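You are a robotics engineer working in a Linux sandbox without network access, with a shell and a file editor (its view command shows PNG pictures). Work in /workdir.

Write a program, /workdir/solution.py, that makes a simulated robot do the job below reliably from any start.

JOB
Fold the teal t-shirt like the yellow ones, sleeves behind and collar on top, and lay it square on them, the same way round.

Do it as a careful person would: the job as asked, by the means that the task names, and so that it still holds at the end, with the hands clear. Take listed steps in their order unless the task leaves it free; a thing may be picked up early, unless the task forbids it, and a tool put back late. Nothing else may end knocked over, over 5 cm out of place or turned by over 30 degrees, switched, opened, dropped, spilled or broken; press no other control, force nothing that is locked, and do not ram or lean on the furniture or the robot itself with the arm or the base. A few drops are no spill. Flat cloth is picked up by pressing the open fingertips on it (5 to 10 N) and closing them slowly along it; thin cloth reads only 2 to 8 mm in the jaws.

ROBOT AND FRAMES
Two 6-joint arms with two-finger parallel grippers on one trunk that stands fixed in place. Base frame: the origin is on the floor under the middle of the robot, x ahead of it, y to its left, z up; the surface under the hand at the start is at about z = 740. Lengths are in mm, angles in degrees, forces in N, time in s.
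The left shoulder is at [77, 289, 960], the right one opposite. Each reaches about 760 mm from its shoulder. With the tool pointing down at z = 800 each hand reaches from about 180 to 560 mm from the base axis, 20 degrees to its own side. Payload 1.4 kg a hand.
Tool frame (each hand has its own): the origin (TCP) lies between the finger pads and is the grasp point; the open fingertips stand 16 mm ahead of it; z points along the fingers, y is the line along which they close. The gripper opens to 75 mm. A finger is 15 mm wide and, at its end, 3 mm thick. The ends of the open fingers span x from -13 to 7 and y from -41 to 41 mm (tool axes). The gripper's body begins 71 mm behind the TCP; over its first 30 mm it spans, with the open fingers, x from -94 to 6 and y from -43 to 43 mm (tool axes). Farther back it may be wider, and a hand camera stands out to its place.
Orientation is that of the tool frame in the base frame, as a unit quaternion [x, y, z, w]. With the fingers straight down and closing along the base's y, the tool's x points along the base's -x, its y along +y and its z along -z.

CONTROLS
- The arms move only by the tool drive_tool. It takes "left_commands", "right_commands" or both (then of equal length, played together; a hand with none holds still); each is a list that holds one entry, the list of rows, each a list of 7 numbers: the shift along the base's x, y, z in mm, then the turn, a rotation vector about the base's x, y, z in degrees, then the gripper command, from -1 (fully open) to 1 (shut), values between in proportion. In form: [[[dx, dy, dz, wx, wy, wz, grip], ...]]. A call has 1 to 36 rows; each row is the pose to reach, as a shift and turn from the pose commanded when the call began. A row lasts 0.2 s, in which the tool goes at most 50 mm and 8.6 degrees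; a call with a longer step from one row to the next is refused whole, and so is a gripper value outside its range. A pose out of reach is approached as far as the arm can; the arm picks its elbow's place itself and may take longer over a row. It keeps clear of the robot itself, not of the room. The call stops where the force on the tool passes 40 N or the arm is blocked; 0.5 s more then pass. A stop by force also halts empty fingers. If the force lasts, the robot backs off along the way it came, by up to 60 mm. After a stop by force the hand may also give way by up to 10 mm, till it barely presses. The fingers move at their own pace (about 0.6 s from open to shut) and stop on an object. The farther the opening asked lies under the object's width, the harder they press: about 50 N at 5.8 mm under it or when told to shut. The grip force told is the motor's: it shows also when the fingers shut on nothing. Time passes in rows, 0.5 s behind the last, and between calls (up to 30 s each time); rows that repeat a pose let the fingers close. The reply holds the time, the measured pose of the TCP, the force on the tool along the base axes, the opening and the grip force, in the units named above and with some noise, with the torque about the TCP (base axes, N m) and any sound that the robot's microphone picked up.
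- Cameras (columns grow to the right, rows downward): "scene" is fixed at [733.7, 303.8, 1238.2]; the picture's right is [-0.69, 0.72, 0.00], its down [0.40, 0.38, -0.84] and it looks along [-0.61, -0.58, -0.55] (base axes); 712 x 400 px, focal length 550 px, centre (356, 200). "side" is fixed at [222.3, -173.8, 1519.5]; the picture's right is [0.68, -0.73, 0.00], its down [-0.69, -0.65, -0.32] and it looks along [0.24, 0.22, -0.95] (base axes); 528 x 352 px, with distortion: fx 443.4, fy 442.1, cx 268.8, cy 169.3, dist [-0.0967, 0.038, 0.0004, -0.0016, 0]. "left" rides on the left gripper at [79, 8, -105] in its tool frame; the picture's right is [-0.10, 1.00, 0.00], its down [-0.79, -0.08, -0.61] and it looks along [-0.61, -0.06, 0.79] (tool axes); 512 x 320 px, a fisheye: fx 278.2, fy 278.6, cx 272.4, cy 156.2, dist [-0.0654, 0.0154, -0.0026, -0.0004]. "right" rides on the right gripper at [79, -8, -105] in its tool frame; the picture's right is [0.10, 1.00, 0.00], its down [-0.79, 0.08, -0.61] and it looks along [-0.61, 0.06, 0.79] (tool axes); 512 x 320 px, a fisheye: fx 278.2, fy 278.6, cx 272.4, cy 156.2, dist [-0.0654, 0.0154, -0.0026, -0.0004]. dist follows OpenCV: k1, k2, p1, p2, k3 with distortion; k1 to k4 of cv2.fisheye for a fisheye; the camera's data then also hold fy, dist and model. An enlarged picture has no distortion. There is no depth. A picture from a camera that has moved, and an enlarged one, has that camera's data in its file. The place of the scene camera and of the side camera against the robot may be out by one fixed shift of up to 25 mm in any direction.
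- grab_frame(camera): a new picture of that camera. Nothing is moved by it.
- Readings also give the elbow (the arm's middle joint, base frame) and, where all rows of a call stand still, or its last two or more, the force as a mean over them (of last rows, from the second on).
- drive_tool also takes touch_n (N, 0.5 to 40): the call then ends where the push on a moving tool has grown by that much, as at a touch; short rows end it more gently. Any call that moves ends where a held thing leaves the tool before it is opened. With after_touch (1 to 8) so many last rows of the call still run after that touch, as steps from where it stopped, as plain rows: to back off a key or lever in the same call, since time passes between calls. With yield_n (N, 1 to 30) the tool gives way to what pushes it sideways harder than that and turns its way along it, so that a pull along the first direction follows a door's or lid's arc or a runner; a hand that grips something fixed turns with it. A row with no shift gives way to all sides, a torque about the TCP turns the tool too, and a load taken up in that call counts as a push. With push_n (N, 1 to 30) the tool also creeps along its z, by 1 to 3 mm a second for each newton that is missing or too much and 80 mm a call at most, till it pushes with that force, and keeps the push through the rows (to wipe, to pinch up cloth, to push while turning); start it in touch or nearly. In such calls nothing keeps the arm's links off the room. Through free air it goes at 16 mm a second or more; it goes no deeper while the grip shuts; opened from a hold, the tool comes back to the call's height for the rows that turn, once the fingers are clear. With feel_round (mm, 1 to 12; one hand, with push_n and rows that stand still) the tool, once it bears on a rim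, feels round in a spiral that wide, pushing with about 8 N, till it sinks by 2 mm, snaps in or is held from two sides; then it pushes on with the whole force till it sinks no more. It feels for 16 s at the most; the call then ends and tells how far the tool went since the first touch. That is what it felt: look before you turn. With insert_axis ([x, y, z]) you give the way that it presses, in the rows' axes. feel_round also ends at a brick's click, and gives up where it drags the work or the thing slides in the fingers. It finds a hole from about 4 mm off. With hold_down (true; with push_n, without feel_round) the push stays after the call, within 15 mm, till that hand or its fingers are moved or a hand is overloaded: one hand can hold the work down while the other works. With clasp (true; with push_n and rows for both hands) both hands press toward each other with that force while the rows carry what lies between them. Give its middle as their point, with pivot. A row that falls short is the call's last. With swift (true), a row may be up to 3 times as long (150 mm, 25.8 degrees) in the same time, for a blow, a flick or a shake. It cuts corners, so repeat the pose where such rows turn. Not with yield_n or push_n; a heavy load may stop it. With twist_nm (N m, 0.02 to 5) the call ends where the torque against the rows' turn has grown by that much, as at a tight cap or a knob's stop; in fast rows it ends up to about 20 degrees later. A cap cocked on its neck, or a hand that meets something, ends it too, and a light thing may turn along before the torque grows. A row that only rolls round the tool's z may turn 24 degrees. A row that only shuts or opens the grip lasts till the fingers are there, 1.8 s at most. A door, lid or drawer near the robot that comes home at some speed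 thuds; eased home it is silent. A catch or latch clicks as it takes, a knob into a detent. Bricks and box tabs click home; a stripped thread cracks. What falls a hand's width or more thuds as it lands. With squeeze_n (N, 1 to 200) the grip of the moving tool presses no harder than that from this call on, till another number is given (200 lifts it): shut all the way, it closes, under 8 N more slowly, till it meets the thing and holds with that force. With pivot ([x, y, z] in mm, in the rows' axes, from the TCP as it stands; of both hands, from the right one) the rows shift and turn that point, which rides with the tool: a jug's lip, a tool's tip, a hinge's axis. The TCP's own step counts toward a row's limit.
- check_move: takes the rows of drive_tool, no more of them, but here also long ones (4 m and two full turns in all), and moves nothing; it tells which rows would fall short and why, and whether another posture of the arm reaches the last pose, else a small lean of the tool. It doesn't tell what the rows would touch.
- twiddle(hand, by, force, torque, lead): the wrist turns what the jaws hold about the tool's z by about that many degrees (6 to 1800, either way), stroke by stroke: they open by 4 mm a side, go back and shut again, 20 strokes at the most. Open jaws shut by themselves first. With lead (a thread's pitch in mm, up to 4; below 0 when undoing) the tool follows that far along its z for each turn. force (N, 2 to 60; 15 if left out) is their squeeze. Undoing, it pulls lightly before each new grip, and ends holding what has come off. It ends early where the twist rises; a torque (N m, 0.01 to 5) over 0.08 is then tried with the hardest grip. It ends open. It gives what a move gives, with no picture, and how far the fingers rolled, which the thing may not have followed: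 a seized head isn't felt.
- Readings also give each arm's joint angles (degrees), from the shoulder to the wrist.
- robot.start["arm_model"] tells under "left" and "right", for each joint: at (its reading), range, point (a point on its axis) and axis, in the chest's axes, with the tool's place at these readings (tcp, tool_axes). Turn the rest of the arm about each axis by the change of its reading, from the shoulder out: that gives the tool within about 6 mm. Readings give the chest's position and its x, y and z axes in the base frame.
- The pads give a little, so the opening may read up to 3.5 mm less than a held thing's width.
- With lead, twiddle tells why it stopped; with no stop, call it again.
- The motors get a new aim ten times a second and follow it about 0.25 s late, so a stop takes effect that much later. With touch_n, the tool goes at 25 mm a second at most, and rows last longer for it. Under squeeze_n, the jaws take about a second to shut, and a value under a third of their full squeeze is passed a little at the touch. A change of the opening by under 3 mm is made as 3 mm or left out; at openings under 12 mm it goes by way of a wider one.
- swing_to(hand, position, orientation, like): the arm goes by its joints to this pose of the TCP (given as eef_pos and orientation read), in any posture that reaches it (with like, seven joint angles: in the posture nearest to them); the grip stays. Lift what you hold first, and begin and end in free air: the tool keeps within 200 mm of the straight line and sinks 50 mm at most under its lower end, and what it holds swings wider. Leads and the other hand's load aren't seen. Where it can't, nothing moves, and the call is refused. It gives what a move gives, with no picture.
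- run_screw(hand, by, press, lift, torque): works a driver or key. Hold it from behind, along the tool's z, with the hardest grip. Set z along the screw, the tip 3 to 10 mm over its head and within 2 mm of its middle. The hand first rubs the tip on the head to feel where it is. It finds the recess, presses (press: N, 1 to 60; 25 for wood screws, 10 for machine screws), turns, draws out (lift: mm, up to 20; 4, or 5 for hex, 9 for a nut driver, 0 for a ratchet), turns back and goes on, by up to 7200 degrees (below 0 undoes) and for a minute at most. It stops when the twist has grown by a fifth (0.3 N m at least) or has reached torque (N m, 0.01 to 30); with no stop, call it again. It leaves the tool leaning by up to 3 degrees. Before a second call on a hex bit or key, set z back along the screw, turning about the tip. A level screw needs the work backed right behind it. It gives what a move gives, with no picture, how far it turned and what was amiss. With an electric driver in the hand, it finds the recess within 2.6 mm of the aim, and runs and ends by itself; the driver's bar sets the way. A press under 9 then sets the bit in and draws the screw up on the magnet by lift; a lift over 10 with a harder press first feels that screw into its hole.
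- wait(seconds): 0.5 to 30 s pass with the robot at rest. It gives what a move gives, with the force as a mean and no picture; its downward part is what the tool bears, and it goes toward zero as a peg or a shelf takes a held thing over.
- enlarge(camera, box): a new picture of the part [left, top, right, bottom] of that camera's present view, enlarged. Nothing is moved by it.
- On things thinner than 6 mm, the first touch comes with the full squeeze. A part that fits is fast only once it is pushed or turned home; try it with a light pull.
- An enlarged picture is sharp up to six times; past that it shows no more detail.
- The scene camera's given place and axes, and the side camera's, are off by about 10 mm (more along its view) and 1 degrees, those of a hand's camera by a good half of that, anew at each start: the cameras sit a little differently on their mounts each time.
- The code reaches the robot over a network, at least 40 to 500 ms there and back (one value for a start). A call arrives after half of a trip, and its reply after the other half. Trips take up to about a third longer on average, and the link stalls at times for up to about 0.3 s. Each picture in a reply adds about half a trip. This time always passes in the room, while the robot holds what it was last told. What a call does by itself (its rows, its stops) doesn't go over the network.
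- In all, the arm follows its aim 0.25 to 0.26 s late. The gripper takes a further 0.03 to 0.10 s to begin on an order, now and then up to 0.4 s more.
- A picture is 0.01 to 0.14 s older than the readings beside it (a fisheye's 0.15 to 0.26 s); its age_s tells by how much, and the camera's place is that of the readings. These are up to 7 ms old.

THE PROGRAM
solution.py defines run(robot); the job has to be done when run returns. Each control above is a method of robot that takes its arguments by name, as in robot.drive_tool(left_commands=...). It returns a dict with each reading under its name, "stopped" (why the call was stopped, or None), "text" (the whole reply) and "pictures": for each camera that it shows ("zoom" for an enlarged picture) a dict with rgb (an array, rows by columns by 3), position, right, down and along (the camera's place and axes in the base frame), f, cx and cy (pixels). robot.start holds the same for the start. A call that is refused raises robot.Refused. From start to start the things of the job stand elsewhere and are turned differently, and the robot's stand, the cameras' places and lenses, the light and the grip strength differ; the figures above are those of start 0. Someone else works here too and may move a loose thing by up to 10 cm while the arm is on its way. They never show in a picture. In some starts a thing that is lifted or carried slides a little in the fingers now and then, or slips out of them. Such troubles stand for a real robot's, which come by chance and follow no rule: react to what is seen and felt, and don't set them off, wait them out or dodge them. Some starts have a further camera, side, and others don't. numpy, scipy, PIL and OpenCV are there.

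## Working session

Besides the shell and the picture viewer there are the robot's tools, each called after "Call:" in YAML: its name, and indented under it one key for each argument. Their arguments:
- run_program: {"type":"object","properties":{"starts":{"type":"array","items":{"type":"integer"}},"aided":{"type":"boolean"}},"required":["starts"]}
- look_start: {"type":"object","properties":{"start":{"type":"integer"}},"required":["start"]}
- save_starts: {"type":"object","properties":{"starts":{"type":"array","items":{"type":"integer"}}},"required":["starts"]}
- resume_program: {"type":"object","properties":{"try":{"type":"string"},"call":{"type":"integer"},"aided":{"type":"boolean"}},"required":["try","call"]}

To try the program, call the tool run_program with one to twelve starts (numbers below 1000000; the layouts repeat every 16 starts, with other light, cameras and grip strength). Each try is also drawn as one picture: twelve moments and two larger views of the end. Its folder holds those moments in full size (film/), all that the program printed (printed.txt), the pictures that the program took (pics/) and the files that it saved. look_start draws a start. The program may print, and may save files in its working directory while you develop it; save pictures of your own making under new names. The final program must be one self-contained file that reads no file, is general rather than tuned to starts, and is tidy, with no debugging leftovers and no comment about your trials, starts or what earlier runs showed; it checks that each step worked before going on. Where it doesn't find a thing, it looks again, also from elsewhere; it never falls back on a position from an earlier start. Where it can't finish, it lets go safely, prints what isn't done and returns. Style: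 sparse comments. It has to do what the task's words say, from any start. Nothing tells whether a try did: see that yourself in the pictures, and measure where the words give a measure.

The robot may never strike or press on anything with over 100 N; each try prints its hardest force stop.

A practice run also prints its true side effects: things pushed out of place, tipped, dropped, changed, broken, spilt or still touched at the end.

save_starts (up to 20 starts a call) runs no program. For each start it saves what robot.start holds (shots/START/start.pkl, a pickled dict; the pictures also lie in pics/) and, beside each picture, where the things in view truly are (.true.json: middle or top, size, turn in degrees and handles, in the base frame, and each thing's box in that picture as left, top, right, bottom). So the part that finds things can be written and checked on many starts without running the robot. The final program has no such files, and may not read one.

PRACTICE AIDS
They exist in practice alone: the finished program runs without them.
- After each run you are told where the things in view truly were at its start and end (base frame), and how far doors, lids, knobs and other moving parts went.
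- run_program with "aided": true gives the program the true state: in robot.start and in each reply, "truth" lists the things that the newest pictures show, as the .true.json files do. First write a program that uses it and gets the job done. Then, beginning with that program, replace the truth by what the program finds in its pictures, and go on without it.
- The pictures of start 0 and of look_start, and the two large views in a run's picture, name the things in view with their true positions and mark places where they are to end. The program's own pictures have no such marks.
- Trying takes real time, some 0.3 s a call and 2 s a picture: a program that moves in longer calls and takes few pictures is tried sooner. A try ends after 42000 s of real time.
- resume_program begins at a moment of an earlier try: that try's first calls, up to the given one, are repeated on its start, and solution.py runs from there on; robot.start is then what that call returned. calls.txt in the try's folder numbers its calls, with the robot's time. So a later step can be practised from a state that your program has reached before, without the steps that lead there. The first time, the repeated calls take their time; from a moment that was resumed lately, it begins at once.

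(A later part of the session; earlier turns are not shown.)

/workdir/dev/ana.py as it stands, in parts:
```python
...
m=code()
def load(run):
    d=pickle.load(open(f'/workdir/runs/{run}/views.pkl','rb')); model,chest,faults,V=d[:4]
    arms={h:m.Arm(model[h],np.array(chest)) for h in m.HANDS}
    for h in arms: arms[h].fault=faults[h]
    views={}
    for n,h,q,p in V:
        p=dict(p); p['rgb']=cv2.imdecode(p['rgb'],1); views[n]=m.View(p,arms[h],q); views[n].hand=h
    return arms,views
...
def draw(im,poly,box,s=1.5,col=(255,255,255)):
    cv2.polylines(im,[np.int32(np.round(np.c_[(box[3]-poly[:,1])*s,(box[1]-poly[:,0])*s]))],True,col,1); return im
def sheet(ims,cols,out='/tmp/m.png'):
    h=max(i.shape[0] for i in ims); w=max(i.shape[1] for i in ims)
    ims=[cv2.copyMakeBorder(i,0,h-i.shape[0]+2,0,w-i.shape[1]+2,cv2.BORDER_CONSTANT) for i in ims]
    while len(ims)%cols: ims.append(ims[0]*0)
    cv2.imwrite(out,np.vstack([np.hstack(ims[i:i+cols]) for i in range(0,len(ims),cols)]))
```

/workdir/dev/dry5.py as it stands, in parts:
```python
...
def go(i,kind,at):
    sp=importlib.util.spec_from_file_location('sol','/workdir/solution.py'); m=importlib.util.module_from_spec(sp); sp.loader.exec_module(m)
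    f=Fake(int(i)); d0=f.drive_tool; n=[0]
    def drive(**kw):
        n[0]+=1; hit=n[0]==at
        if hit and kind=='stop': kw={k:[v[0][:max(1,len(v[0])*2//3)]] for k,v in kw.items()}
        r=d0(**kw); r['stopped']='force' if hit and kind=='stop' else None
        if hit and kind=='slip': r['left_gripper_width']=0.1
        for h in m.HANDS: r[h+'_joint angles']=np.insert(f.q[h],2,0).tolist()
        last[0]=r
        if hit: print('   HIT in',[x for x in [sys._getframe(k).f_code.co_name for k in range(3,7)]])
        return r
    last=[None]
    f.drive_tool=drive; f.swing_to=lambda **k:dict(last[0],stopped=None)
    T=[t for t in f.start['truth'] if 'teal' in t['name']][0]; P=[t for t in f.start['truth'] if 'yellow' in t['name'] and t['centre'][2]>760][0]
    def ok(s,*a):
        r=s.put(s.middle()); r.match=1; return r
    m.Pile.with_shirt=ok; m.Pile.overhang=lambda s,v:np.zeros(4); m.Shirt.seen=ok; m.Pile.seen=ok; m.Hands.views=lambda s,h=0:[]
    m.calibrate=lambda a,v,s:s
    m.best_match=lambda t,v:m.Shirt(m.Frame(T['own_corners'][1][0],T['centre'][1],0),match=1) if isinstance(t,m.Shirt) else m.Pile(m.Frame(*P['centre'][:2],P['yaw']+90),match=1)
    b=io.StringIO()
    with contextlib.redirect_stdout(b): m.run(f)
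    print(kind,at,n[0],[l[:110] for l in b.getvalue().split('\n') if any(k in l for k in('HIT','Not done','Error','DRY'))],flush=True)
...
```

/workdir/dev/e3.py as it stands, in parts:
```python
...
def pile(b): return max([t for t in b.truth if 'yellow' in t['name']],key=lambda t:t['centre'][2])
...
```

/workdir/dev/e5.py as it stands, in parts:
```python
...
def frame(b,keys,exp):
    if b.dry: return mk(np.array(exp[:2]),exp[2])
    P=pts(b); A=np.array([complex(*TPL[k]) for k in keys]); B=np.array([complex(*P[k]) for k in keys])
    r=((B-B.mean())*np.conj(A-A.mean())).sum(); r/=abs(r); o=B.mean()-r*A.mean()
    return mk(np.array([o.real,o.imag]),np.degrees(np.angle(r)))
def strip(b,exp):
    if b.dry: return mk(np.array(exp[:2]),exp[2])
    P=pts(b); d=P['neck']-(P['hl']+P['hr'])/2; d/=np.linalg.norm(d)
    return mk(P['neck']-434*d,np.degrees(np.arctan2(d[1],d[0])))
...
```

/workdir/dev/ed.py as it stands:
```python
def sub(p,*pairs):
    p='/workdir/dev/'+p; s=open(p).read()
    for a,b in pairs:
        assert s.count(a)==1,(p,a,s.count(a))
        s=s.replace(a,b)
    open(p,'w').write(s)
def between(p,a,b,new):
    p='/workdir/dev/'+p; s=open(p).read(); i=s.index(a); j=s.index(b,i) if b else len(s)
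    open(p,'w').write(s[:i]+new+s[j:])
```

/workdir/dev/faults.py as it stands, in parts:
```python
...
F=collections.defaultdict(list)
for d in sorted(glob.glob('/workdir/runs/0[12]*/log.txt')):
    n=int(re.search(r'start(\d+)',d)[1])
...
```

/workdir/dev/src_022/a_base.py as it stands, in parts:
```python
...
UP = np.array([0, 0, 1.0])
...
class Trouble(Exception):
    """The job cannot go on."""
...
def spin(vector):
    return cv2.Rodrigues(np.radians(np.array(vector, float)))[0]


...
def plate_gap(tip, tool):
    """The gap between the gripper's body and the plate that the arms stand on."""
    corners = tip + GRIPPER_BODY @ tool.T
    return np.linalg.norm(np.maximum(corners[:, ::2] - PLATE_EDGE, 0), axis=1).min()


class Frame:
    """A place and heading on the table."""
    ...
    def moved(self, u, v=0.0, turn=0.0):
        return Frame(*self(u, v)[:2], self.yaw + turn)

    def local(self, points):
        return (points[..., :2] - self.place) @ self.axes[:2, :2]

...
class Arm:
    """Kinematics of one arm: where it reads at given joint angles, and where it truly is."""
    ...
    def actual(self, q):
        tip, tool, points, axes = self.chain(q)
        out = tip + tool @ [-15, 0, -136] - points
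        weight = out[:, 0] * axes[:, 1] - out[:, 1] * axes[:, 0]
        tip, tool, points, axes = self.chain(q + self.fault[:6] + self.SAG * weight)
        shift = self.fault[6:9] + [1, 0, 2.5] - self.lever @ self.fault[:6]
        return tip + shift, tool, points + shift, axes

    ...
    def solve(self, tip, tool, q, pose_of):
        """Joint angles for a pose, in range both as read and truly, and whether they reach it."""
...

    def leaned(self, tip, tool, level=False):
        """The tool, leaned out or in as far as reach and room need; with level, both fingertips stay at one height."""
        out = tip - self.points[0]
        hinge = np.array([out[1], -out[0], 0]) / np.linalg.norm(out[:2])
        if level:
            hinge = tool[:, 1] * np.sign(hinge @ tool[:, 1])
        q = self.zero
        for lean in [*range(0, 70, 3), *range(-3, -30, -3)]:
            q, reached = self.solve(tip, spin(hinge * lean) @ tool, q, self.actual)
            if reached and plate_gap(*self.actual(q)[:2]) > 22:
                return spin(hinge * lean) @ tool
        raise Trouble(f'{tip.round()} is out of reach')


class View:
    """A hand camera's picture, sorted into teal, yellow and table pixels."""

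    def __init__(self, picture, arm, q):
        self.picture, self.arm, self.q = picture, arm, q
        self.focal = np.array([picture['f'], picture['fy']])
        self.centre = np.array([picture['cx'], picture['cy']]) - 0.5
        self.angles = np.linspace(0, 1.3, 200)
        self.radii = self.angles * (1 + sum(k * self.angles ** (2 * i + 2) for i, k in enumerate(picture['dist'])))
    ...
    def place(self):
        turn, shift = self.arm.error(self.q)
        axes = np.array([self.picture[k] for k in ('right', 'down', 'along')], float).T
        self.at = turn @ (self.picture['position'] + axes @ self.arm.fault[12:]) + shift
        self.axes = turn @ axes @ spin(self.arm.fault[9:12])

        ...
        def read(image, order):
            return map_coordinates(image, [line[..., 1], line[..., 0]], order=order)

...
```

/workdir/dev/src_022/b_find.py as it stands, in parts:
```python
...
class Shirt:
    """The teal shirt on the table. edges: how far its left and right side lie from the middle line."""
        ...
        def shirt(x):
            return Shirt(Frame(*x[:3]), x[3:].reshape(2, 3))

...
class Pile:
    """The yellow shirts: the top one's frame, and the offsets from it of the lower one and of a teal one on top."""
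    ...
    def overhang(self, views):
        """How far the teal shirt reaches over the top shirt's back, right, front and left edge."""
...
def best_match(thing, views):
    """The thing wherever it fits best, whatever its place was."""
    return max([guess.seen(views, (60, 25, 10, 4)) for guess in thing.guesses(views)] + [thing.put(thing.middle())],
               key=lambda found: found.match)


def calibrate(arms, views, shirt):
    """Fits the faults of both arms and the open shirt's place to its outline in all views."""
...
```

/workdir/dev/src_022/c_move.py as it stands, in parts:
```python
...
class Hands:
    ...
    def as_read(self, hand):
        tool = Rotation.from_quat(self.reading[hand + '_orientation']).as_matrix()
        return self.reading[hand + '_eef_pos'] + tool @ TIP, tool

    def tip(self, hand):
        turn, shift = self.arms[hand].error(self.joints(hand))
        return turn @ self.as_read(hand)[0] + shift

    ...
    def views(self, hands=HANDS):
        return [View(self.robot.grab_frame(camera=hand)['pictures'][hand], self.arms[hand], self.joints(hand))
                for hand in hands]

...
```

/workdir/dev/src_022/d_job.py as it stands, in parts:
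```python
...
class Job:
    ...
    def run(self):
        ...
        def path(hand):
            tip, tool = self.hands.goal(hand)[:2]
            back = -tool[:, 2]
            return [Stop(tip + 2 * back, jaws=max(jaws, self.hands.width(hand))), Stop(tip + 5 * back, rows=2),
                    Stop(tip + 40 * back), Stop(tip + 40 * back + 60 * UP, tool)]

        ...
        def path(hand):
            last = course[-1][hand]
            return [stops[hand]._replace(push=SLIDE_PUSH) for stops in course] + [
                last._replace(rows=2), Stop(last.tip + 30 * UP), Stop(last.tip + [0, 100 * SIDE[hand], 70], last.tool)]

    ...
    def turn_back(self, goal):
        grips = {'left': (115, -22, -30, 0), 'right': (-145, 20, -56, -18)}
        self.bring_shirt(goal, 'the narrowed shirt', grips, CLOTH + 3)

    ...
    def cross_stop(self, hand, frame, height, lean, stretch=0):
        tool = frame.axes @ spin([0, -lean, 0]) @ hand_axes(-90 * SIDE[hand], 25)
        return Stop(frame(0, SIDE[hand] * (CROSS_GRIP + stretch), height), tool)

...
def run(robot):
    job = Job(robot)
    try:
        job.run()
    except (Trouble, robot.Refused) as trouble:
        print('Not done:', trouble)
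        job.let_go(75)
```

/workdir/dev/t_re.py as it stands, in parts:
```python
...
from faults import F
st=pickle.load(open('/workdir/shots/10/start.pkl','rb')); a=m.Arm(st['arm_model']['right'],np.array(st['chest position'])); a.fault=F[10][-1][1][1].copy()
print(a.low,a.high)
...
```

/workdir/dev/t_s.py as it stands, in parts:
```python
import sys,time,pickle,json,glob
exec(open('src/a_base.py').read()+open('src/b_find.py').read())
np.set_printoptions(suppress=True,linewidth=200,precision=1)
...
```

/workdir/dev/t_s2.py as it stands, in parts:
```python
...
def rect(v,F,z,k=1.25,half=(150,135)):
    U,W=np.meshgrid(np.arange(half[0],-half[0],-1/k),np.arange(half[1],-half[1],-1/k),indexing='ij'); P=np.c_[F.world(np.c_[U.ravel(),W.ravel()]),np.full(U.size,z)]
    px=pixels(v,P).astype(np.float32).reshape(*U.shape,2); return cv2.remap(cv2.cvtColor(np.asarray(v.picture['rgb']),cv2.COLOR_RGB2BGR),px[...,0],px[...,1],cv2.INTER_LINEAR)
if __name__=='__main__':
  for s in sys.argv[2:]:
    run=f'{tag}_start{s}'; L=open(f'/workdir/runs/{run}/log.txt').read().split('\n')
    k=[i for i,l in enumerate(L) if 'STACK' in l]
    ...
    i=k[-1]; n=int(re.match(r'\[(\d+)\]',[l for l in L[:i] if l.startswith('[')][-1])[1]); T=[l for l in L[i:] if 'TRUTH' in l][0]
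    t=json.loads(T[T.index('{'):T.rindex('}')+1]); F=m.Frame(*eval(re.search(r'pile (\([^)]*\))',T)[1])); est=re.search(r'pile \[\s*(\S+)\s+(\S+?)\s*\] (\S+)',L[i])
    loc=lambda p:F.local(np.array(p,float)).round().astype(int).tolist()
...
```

```bash
cd /workdir/dev; cat > e_r.py <<'EOF'
from ed import *
between('src/a_base.py','    def leaned(self','class View','''    def leaned(self, tip, tool, level=False):
        """The tool, leaned and turned as far as reach and room need. With level, both fingertips stay at one height."""
        out = tip - self.points[0]
        for twist in (0, 5, -5, 10, -10, 15, -15):
            turned, q = spin(UP * twist) @ tool, self.zero
            hinge = np.array([out[1], -out[0], 0]) / np.linalg.norm(out[:2])
            if level:
                hinge = turned[:, 1] * np.sign(hinge @ turned[:, 1])
            for lean in [*range(0, 70, 3), *range(-3, -30, -3)]:
                q, reached = self.solve(tip, spin(hinge * lean) @ turned, q, self.actual)
                if reached and plate_gap(*self.actual(q)[:2]) > 22:
                    return spin(hinge * lean) @ turned
        raise Trouble(f'{tip.round()} is out of reach')


''')
sub('src/d_job.py',("(-145, 20, -56, -18)","(-145, 20, -53, -18)"))
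EOF
python3 e_r.py; cat runs 2>/dev/null; cat ../runs/022_start3008/calls.txt | awk '{print $1,$4}' | tr '\n' ' '; ls ../runs/022_start3008/pics | grep png | tr '\n' ' '
```

```text
1 drive_tool 2 grab_frame 3 grab_frame 4 drive_tool 5 grab_frame 6 grab_frame 7 drive_tool 8 grab_frame 9 grab_frame 10 drive_tool 11 grab_frame 12 grab_frame 13 drive_tool 14 grab_frame 15 grab_frame 16 drive_tool 17 grab_frame 18 grab_frame 19 drive_tool 20 grab_frame 21 grab_frame 22 drive_tool 23 drive_tool 24 drive_tool 25 grab_frame 26 grab_frame 27 drive_tool 28 grab_frame 29 grab_frame 30 drive_tool 31 drive_tool 32 drive_tool 33 drive_tool 34 drive_tool 35 drive_tool 36 grab_frame 37 grab_frame 38 drive_tool 39 grab_frame 40 grab_frame 41 drive_tool 42 drive_tool 43 drive_tool 44 drive_tool 45 drive_tool 46 drive_tool 47 grab_frame 48 grab_frame 49 drive_tool 50 grab_frame 51 grab_frame 52 drive_tool 53 drive_tool 54 drive_tool 55 grab_frame 56 grab_frame 57 drive_tool 58 drive_tool 59 grab_frame 60 drive_tool 61 grab_frame 62 drive_tool 63 drive_tool 64 drive_tool 65 drive_tool 66 grab_frame 67 drive_tool 68 grab_frame 69 grab_frame 70 grab_frame 71 drive_tool 72 grab_frame 73 grab_frame 74 drive_tool 75 drive_tool 76 drive_tool 77 drive_tool 78 drive_tool 79 drive_tool 80 drive_tool 81 grab_frame 82 grab_frame 83 drive_tool 84 drive_tool 85 grab_frame 86 drive_tool 87 drive_tool 88 drive_tool 89 drive_tool 90 grab_frame 91 drive_tool 92 grab_frame 93 drive_tool 94 drive_tool 95 drive_tool 96 drive_tool 97 grab_frame 98 drive_tool 99 grab_frame 100 drive_tool 101 drive_tool 102 drive_tool 103 drive_tool 104 grab_frame 000_left.png 000_right.png 000_scene.png 000_side.png 002_left.png 003_right.png 006_left.png 007_right.png 010_left.png 011_right.png 013_left.png 014_right.png 017_left.png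 018_right.png 020_left.png 021_right.png 024_left.png 025_right.png 030_left.png 032_right.png 034_left.png 035_right.png 045_left.png 046_right.png 049_left.png 050_right.png 059_left.png 060_right.png 064_left.png 065_right.png 070_left.png 071_right.png 075_right.png 078_right.png 084_right.png 087_left.png 088_right.png 089_left.png 091_left.png 092_right.png 103_left.png 104_right.png 107_right.png 113_right.png 116_right.png 122_right.png 124_right.png 130_right.png 
```

```bash
cd /workdir/dev; cat > ev.py <<'EOF'
"""Measures a final-build try from its pics/ and the reported end place of the top yellow shirt."""
from ana import *
import json,os,re
from scipy.spatial.transform import Rotation as Rot
from t_s2 import rect,R
def load_pics(run):
    s=run.split('start')[1]; st=pickle.load(open(f'/workdir/shots/{s}/start.pkl','rb'))
    arms={h:m.Arm(st['arm_model'][h],np.array(st['chest position'])) for h in m.HANDS}; V=[]; rel={}; q={}
    ax=lambda p:np.array([p[k] for k in('right','down','along')],float).T
    for h in m.HANDS:
        T=Rot.from_quat(st[h+'_orientation']).as_matrix(); p=st['pictures'][h]; rel[h]=(T.T@ax(p),T.T@(np.array(p['position'])-st[h+'_eef_pos']))
    for f in sorted(glob.glob(f'/workdir/runs/{run}/pics/*.json')):
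        h=f[:-5].split('_')[-1]
        if h not in m.HANDS: continue
        p=json.load(open(f)); p['rgb']=cv2.imread(f[:-4]+'png')[...,::-1]; p['position']=np.array(p['position'])
        T=Rot.from_matrix(ax(p)@rel[h][0].T).as_matrix(); tip=p['position']-T@rel[h][1]+T@m.TIP; a=arms[h]
        qq=a.solve(tip,T,a.solve(tip,T,a.zero,a.chain)[0],a.chain)[0]
        v=m.View(p,a,qq); v.hand=h; v.name=os.path.basename(f)[:-5]; V.append(v)
    cache=f'/workdir/dev/cache_{run}.pkl'
    if os.path.exists(cache):
        for h,f in pickle.load(open(cache,'rb')).items(): arms[h].fault=f
    else:
        sh=m.calibrate(arms.values(),V[:14],m.best_match(m.Shirt(m.Frame(0,0,0)),V[12:14]+V[:2])); pickle.dump({h:a.fault for h,a in arms.items()},open(cache,'wb'))
    for v in V: v.place()
    return arms,V
if __name__=='__main__':
    tag=sys.argv[1]; ims=[]; ims2=[]
    for item in sys.argv[2:]:
        s,x,y,t=item.split(','); arms,V=load_pics(f'{tag}_start{s}'); F=m.Frame(float(x),float(y),float(t)+90); v=V[-1]
        i=max(k for k,w in enumerate(V) if w.hand=='left'); pair=V[i:i+2]
        P=m.best_match(m.Pile(m.Frame(387,-110,0)),[w for w in V[:i] if w.hand=='right'][-3:-2]) 
        j=[k for k in range(1,i) if V[k].hand=='right' and V[k-1].hand=='right'][-1]
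        P=m.best_match(m.Pile(m.Frame(387,-110,0)),[V[j]])
        o1=P.overhang(pair); o2=m.Pile(F).overhang([v])
        print(s,'after laying (back,right,front,left)',o1.round(),'size',(o1[:2]+o1[2:]+m.FOLDED_SIZE).round(),'| end',o2.round(),'size',(o2[:2]+o2[2:]+m.FOLDED_SIZE).round(),flush=True)
        a,b=[rect(w,P.frame,790) for w in pair]; w=a.shape[1]//2; im=np.hstack([a[:,:w],b[:,w:]])
        for L,im in((ims,im),(ims2,rect(v,F,790))):
            draw(im,R,(0,150,0,135),1.25); cv2.putText(im,s,(4,16),0,0.5,(0,0,255),1); L.append(im)
    sheet(ims,4); sheet(ims2,4,'/tmp/m2.png')
EOF
OMP_NUM_THREADS=1 python3 ev.py 022 3008,401,-427,-88 3009,416,-381,-89 3010,401,-294,-84 3011,324,-399,-85 3012,345,-373,-83 3013,515,-291,-91 3014,347,-371,-95 3015,323,-250,-93 3016,429,-305,-89 3017,372,-433,-93 3023,365,-328,-79
```

```text
3008 after laying (back,right,front,left) [-6.  4.  2. 11.] size [225. 204.] | end [-6.  5. -2.  2.] size [222. 197.]
3009 after laying (back,right,front,left) [-5.  8. -4. 10.] size [220. 208.] | end [-1.  7. -9. -2.] size [219. 195.]
3010 after laying (back,right,front,left) [ -6.  16. -12. -17.] size [211. 188.] | end [ -6.  13.  -7. -15.] size [216. 187.]
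3011 after laying (back,right,front,left) [-10.   2.  -5.  16.] size [213. 208.] | end [-14.   8.   2.   9.] size [217. 206.]
3012 after laying (back,right,front,left) [-16.   8.   8.  -6.] size [222. 191.] | end [-13.  13.   7. -12.] size [223. 190.]
3013 after laying (back,right,front,left) [-8.  7. -2.  2.] size [219. 198.] | end [-10.  13.   4.   6.] size [223. 209.]
3014 after laying (back,right,front,left) [-5.  6. -5.  4.] size [219. 199.] | end [ 0. -1. -2.  5.] size [228. 193.]
3015 after laying (back,right,front,left) [-17.   8.   4. -10.] size [216. 187.] | end [-23.  13.   8. -10.] size [214. 192.]
3016 after laying (back,right,front,left) [-10.   5.  -3.  -6.] size [216. 188.] | end [-6.  2. -3. -6.] size [220. 184.]
3017 after laying (back,right,front,left) [-8. -6.  2.  5.] size [223. 187.] | end [ -7. -10.   0.   6.] size [222. 185.]
3023 after laying (back,right,front,left) [-19.  10.  -0. -11.] size [209. 188.] | end [-23.  14.   5. -20.] size [212. 183.]
```

View /tmp/m.png

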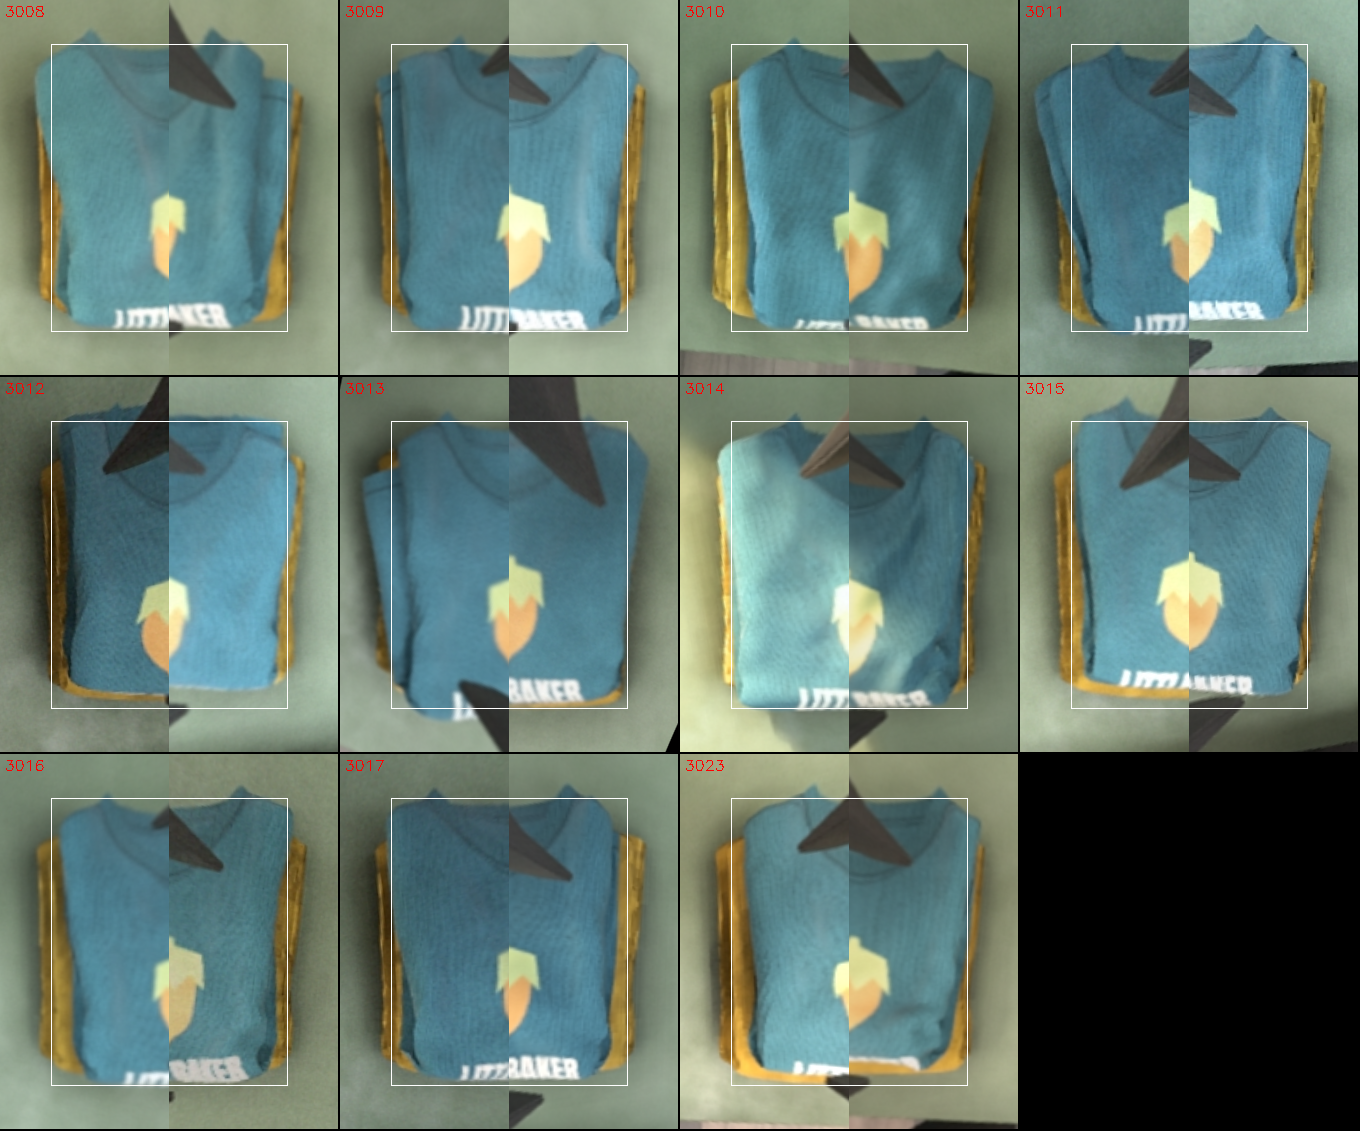

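View /tmp/m2.png

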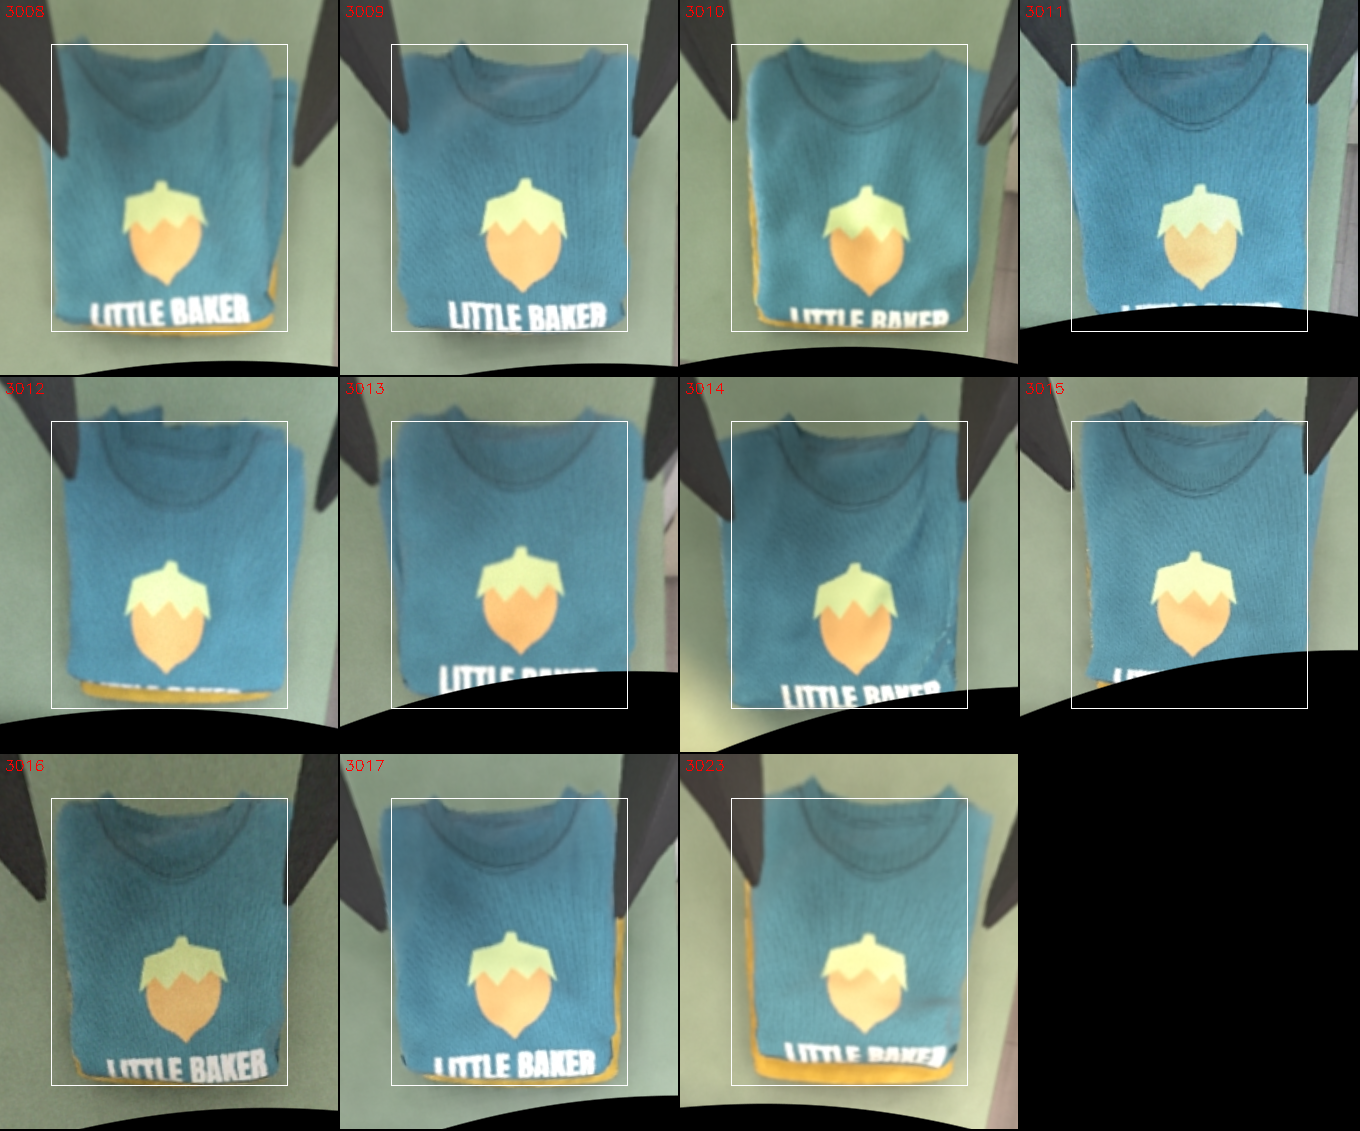

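```bash
cd /workdir/dev; cat > ev2.py <<'EOF'
from ev import *
def lean_for(pile,yaw0=0):
    end=pile.moved(-87-0.07*(pile.place[0]-360),0,2+0.1*(pile.yaw-yaw0)); lean=33
    while lean>10 and min(m.plate_gap(*m.Job.cross_stop(None,h,end,66,lean)[:2]) for h in m.HANDS)<26: lean-=1
    return lean
for run in sorted(glob.glob('/workdir/runs/021_*')):
    L=open(run+'/log.txt').read().split('\n'); k=[i for i,l in enumerate(L) if 'OVER' in l]
    if not k: continue
    i=k[0]; T=[l for l in L[i:] if 'TRUTH' in l][0]; t=json.loads(T[T.index('{'):T.rindex('}')+1]); F=m.Frame(*eval(re.search(r'pile (\([^)]*\))',T)[1]))
    sh=[l for l in L[:i] if 'FOUND the narrowed' in l][-1]; loc=lambda p:F.local(np.array(p,float)).round().astype(int).tolist()
    print(run[-5:],'74' if '74' in L[0] else '68','pile',F.place,F.yaw,'lean',lean_for(F),L[i].strip(),'centre',loc(t['centre']),'neck',loc(t['neck']),'hem',[loc(c) for c in t['own_corners'][:2]],re.search(r'mid=.*?\] \S+',sh)[0])
E={3008:(401,-427,-88,396,-418,509,-406,489,-343,493,-466),3009:(416,-381,-89,408,-382,519,-390,509,-306,496,-392),3010:(401,-294,-84,396,-304,501,-290,500,-269,489,-313),3011:(324,-399,-85,322,-394,431,-387,418,-298,419,-411),3012:(345,-373,-83,346,-376,446,-361,464,-343,461,-398),3013:(515,-291,-91,512,-292,627,-299,604,-221,604,-305),3014:(347,-371,-95,341,-364,451,-383,439,-328,434,-386),3015:(323,-250,-93,325,-258,435,-259,435,-229,418,-288),3016:(429,-305,-89,423,-309,533,-304,530,-260,517,-325),3017:(372,-433,-93,368,-426,478,-428,467,-407,463,-446),3023:(365,-328,-79,368,-333,474,-325,472,-293,471,-337)}
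for s,e in E.items():
    arms,V=load_pics(f'022_start{s}'); i=max(k for k,w in enumerate(V) if w.hand=='left'); j=[k for k in range(1,i) if V[k].hand=='right' and V[k-1].hand=='right'][-1]
    P=m.best_match(m.Pile(m.Frame(387,-110,0)),[V[j]]); F=m.Frame(e[0],e[1],e[2]+90); loc=lambda p:F.local(np.array(p,float)).round().astype(int).tolist()
    print(s,'pile',P.frame.place.round(),round(P.frame.yaw),'lean',lean_for(P.frame),P.overhang(V[i:i+2]).round(),'centre',loc(e[3:5]),'neck',loc(e[5:7]),'hem',loc(e[7:9]),loc(e[9:11]),flush=True)
EOF
OMP_NUM_THREADS=1 python3 ev2.py
```

```text
Traceback (most recent call last):
  File "/workdir/dev/ev2.py", line 1, in <module>
    from ev import *
  File "/workdir/dev/ev.py", line 5, in <module>
    from t_s2 import rect,R
  File "/workdir/dev/t_s2.py", line 3, in <module>
    tag=sys.argv[1]; ims=[]
        ~~~~~~~~^^^
IndexError: list index out of range
```

```bash
cd /workdir/dev; OMP_NUM_THREADS=1 python3 ev2.py x
```

```text
t1015 68 pile [ 344. -108.] -16.0 lean 10 OVER [-13.   6.   1.   7.] centre [-3, -2] neck [109, -2] hem [[99, 52], [91, -25]] mid=[465. 143.] -0.3
t2016 74 pile [ 389. -151.] 2.0 lean 33 OVER [-16.  -9.  -7.   3.] centre [1, 7] neck [105, 20] hem [[116, 16], [94, 22]] mid=[465. 105.] 0.9
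t2019 74 pile [ 369. -110.] -5.0 lean 32 OVER [-14.   2.  -0.  13.] centre [0, 8] neck [106, 4] hem [[109, 84], [107, -6]] mid=[468. 144.] -1.5
t2020 68 pile [ 370. -110.] -8.0 lean 31 OVER [-7. -7. -1.  6.] centre [-6, 5] neck [106, 2] hem [[93, 29], [86, -9]] mid=[464. 141.] -0.8
t2021 74 pile [446. -71.] 22.0 lean 33 OVER [-9.  6.  0. -1.] centre [-5, -4] neck [103, -8] hem [[102, 20], [91, -36]] mid=[488. 157.] 0.5
t2022 74 pile [ 386. -102.] -5.0 lean 33 OVER [-21.  -8.   5.   6.] centre [8, 5] neck [112, 3] hem [[125, 58], [118, -18]] mid=[471. 148.] -1.2
t2023 68 pile [ 345. -103.] -15.0 lean 11 OVER [-10.   3.   4.   8.] centre [-4, 3] neck [110, -8] hem [[90, 52], [87, -9]] mid=[461. 140.] -2.4
t2027 68 pile [ 397. -163.] -7.0 lean 33 OVER [-14.   5.   5.  11.] centre [1, 3] neck [109, 8] hem [[107, 61], [95, -19]] mid=[469.  92.] -2.4
t2028 74 pile [ 412. -109.] -2.0 lean 33 OVER [-10.   6.  -3.  20.] centre [-3, 6] neck [108, 16] hem [[100, 85], [96, -35]] mid=[462. 145.] -2.5
t2029 68 pile [ 370. -114.] 4.0 lean 31 OVER [-6.  2.  0. 15.] centre [-3, 4] neck [110, 4] hem [[99, 81], [85, -23]] mid=[460. 142.] -0.8
t2031 68 pile [ 368. -105.] -2.0 lean 33 OVER [-9.  2. -7.  2.] centre [-2, 1] neck [105, 3] hem [[107, 14], [102, -51]] mid=[470. 150.] 0.1
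3008 pile [ 388. -169.] 3 lean 33 [-6.  4.  2. 11.] centre [-5, 9] neck [109, 17] hem [91, 81] [91, -42]
3009 pile [ 441. -112.] -2 lean 33 [-5.  8. -4. 10.] centre [-8, -1] neck [103, -11] hem [94, 73] [80, -12]
3010 pile [ 403. -101.] 6 lean 33 [ -6.  16. -12. -17.] centre [-6, -9] neck [100, -6] hem [101, 15] [86, -28]
3011 pile [ 368. -104.] -4 lean 33 [-10.   2.  -5.  16.] centre [-2, 5] neck [108, 3] hem [102, 92] [94, -20]
3012 pile [368. -96.] -7 lean 31 [-16.   8.   8.  -6.] centre [1, -3] neck [102, 0] hem [122, 15] [112, -39]
3013 pile [456. -80.] 23 lean 33 [-8.  7. -2.  2.] centre [-3, -1] neck [112, -6] hem [88, 72] [89, -12]
3014 pile [ 391. -113.] -6 lean 33 [-5.  6. -5.  4.] centre [-7, 6] neck [105, -3] hem [88, 51] [88, -7]
3015 pile [334. -96.] -11 lean 10 [-17.   8.   4. -10.] centre [2, -8] neck [112, -3] hem [111, 27] [97, -33]
3016 pile [ 427. -105.] 2 lean 33 [-10.   5.  -3.  -6.] centre [-6, -4] neck [104, -1] hem [102, 43] [88, -22]
3017 pile [ 383. -160.] -2 lean 33 [-8. -6.  2.  5.] centre [-4, 7] neck [106, 11] hem [94, 31] [92, -8]
3023 pile [ 358. -108.] 2 lean 27 [-19.  10.  -0. -11.] centre [2, -5] neck [108, -18] hem [112, 14] [102, -29]
```

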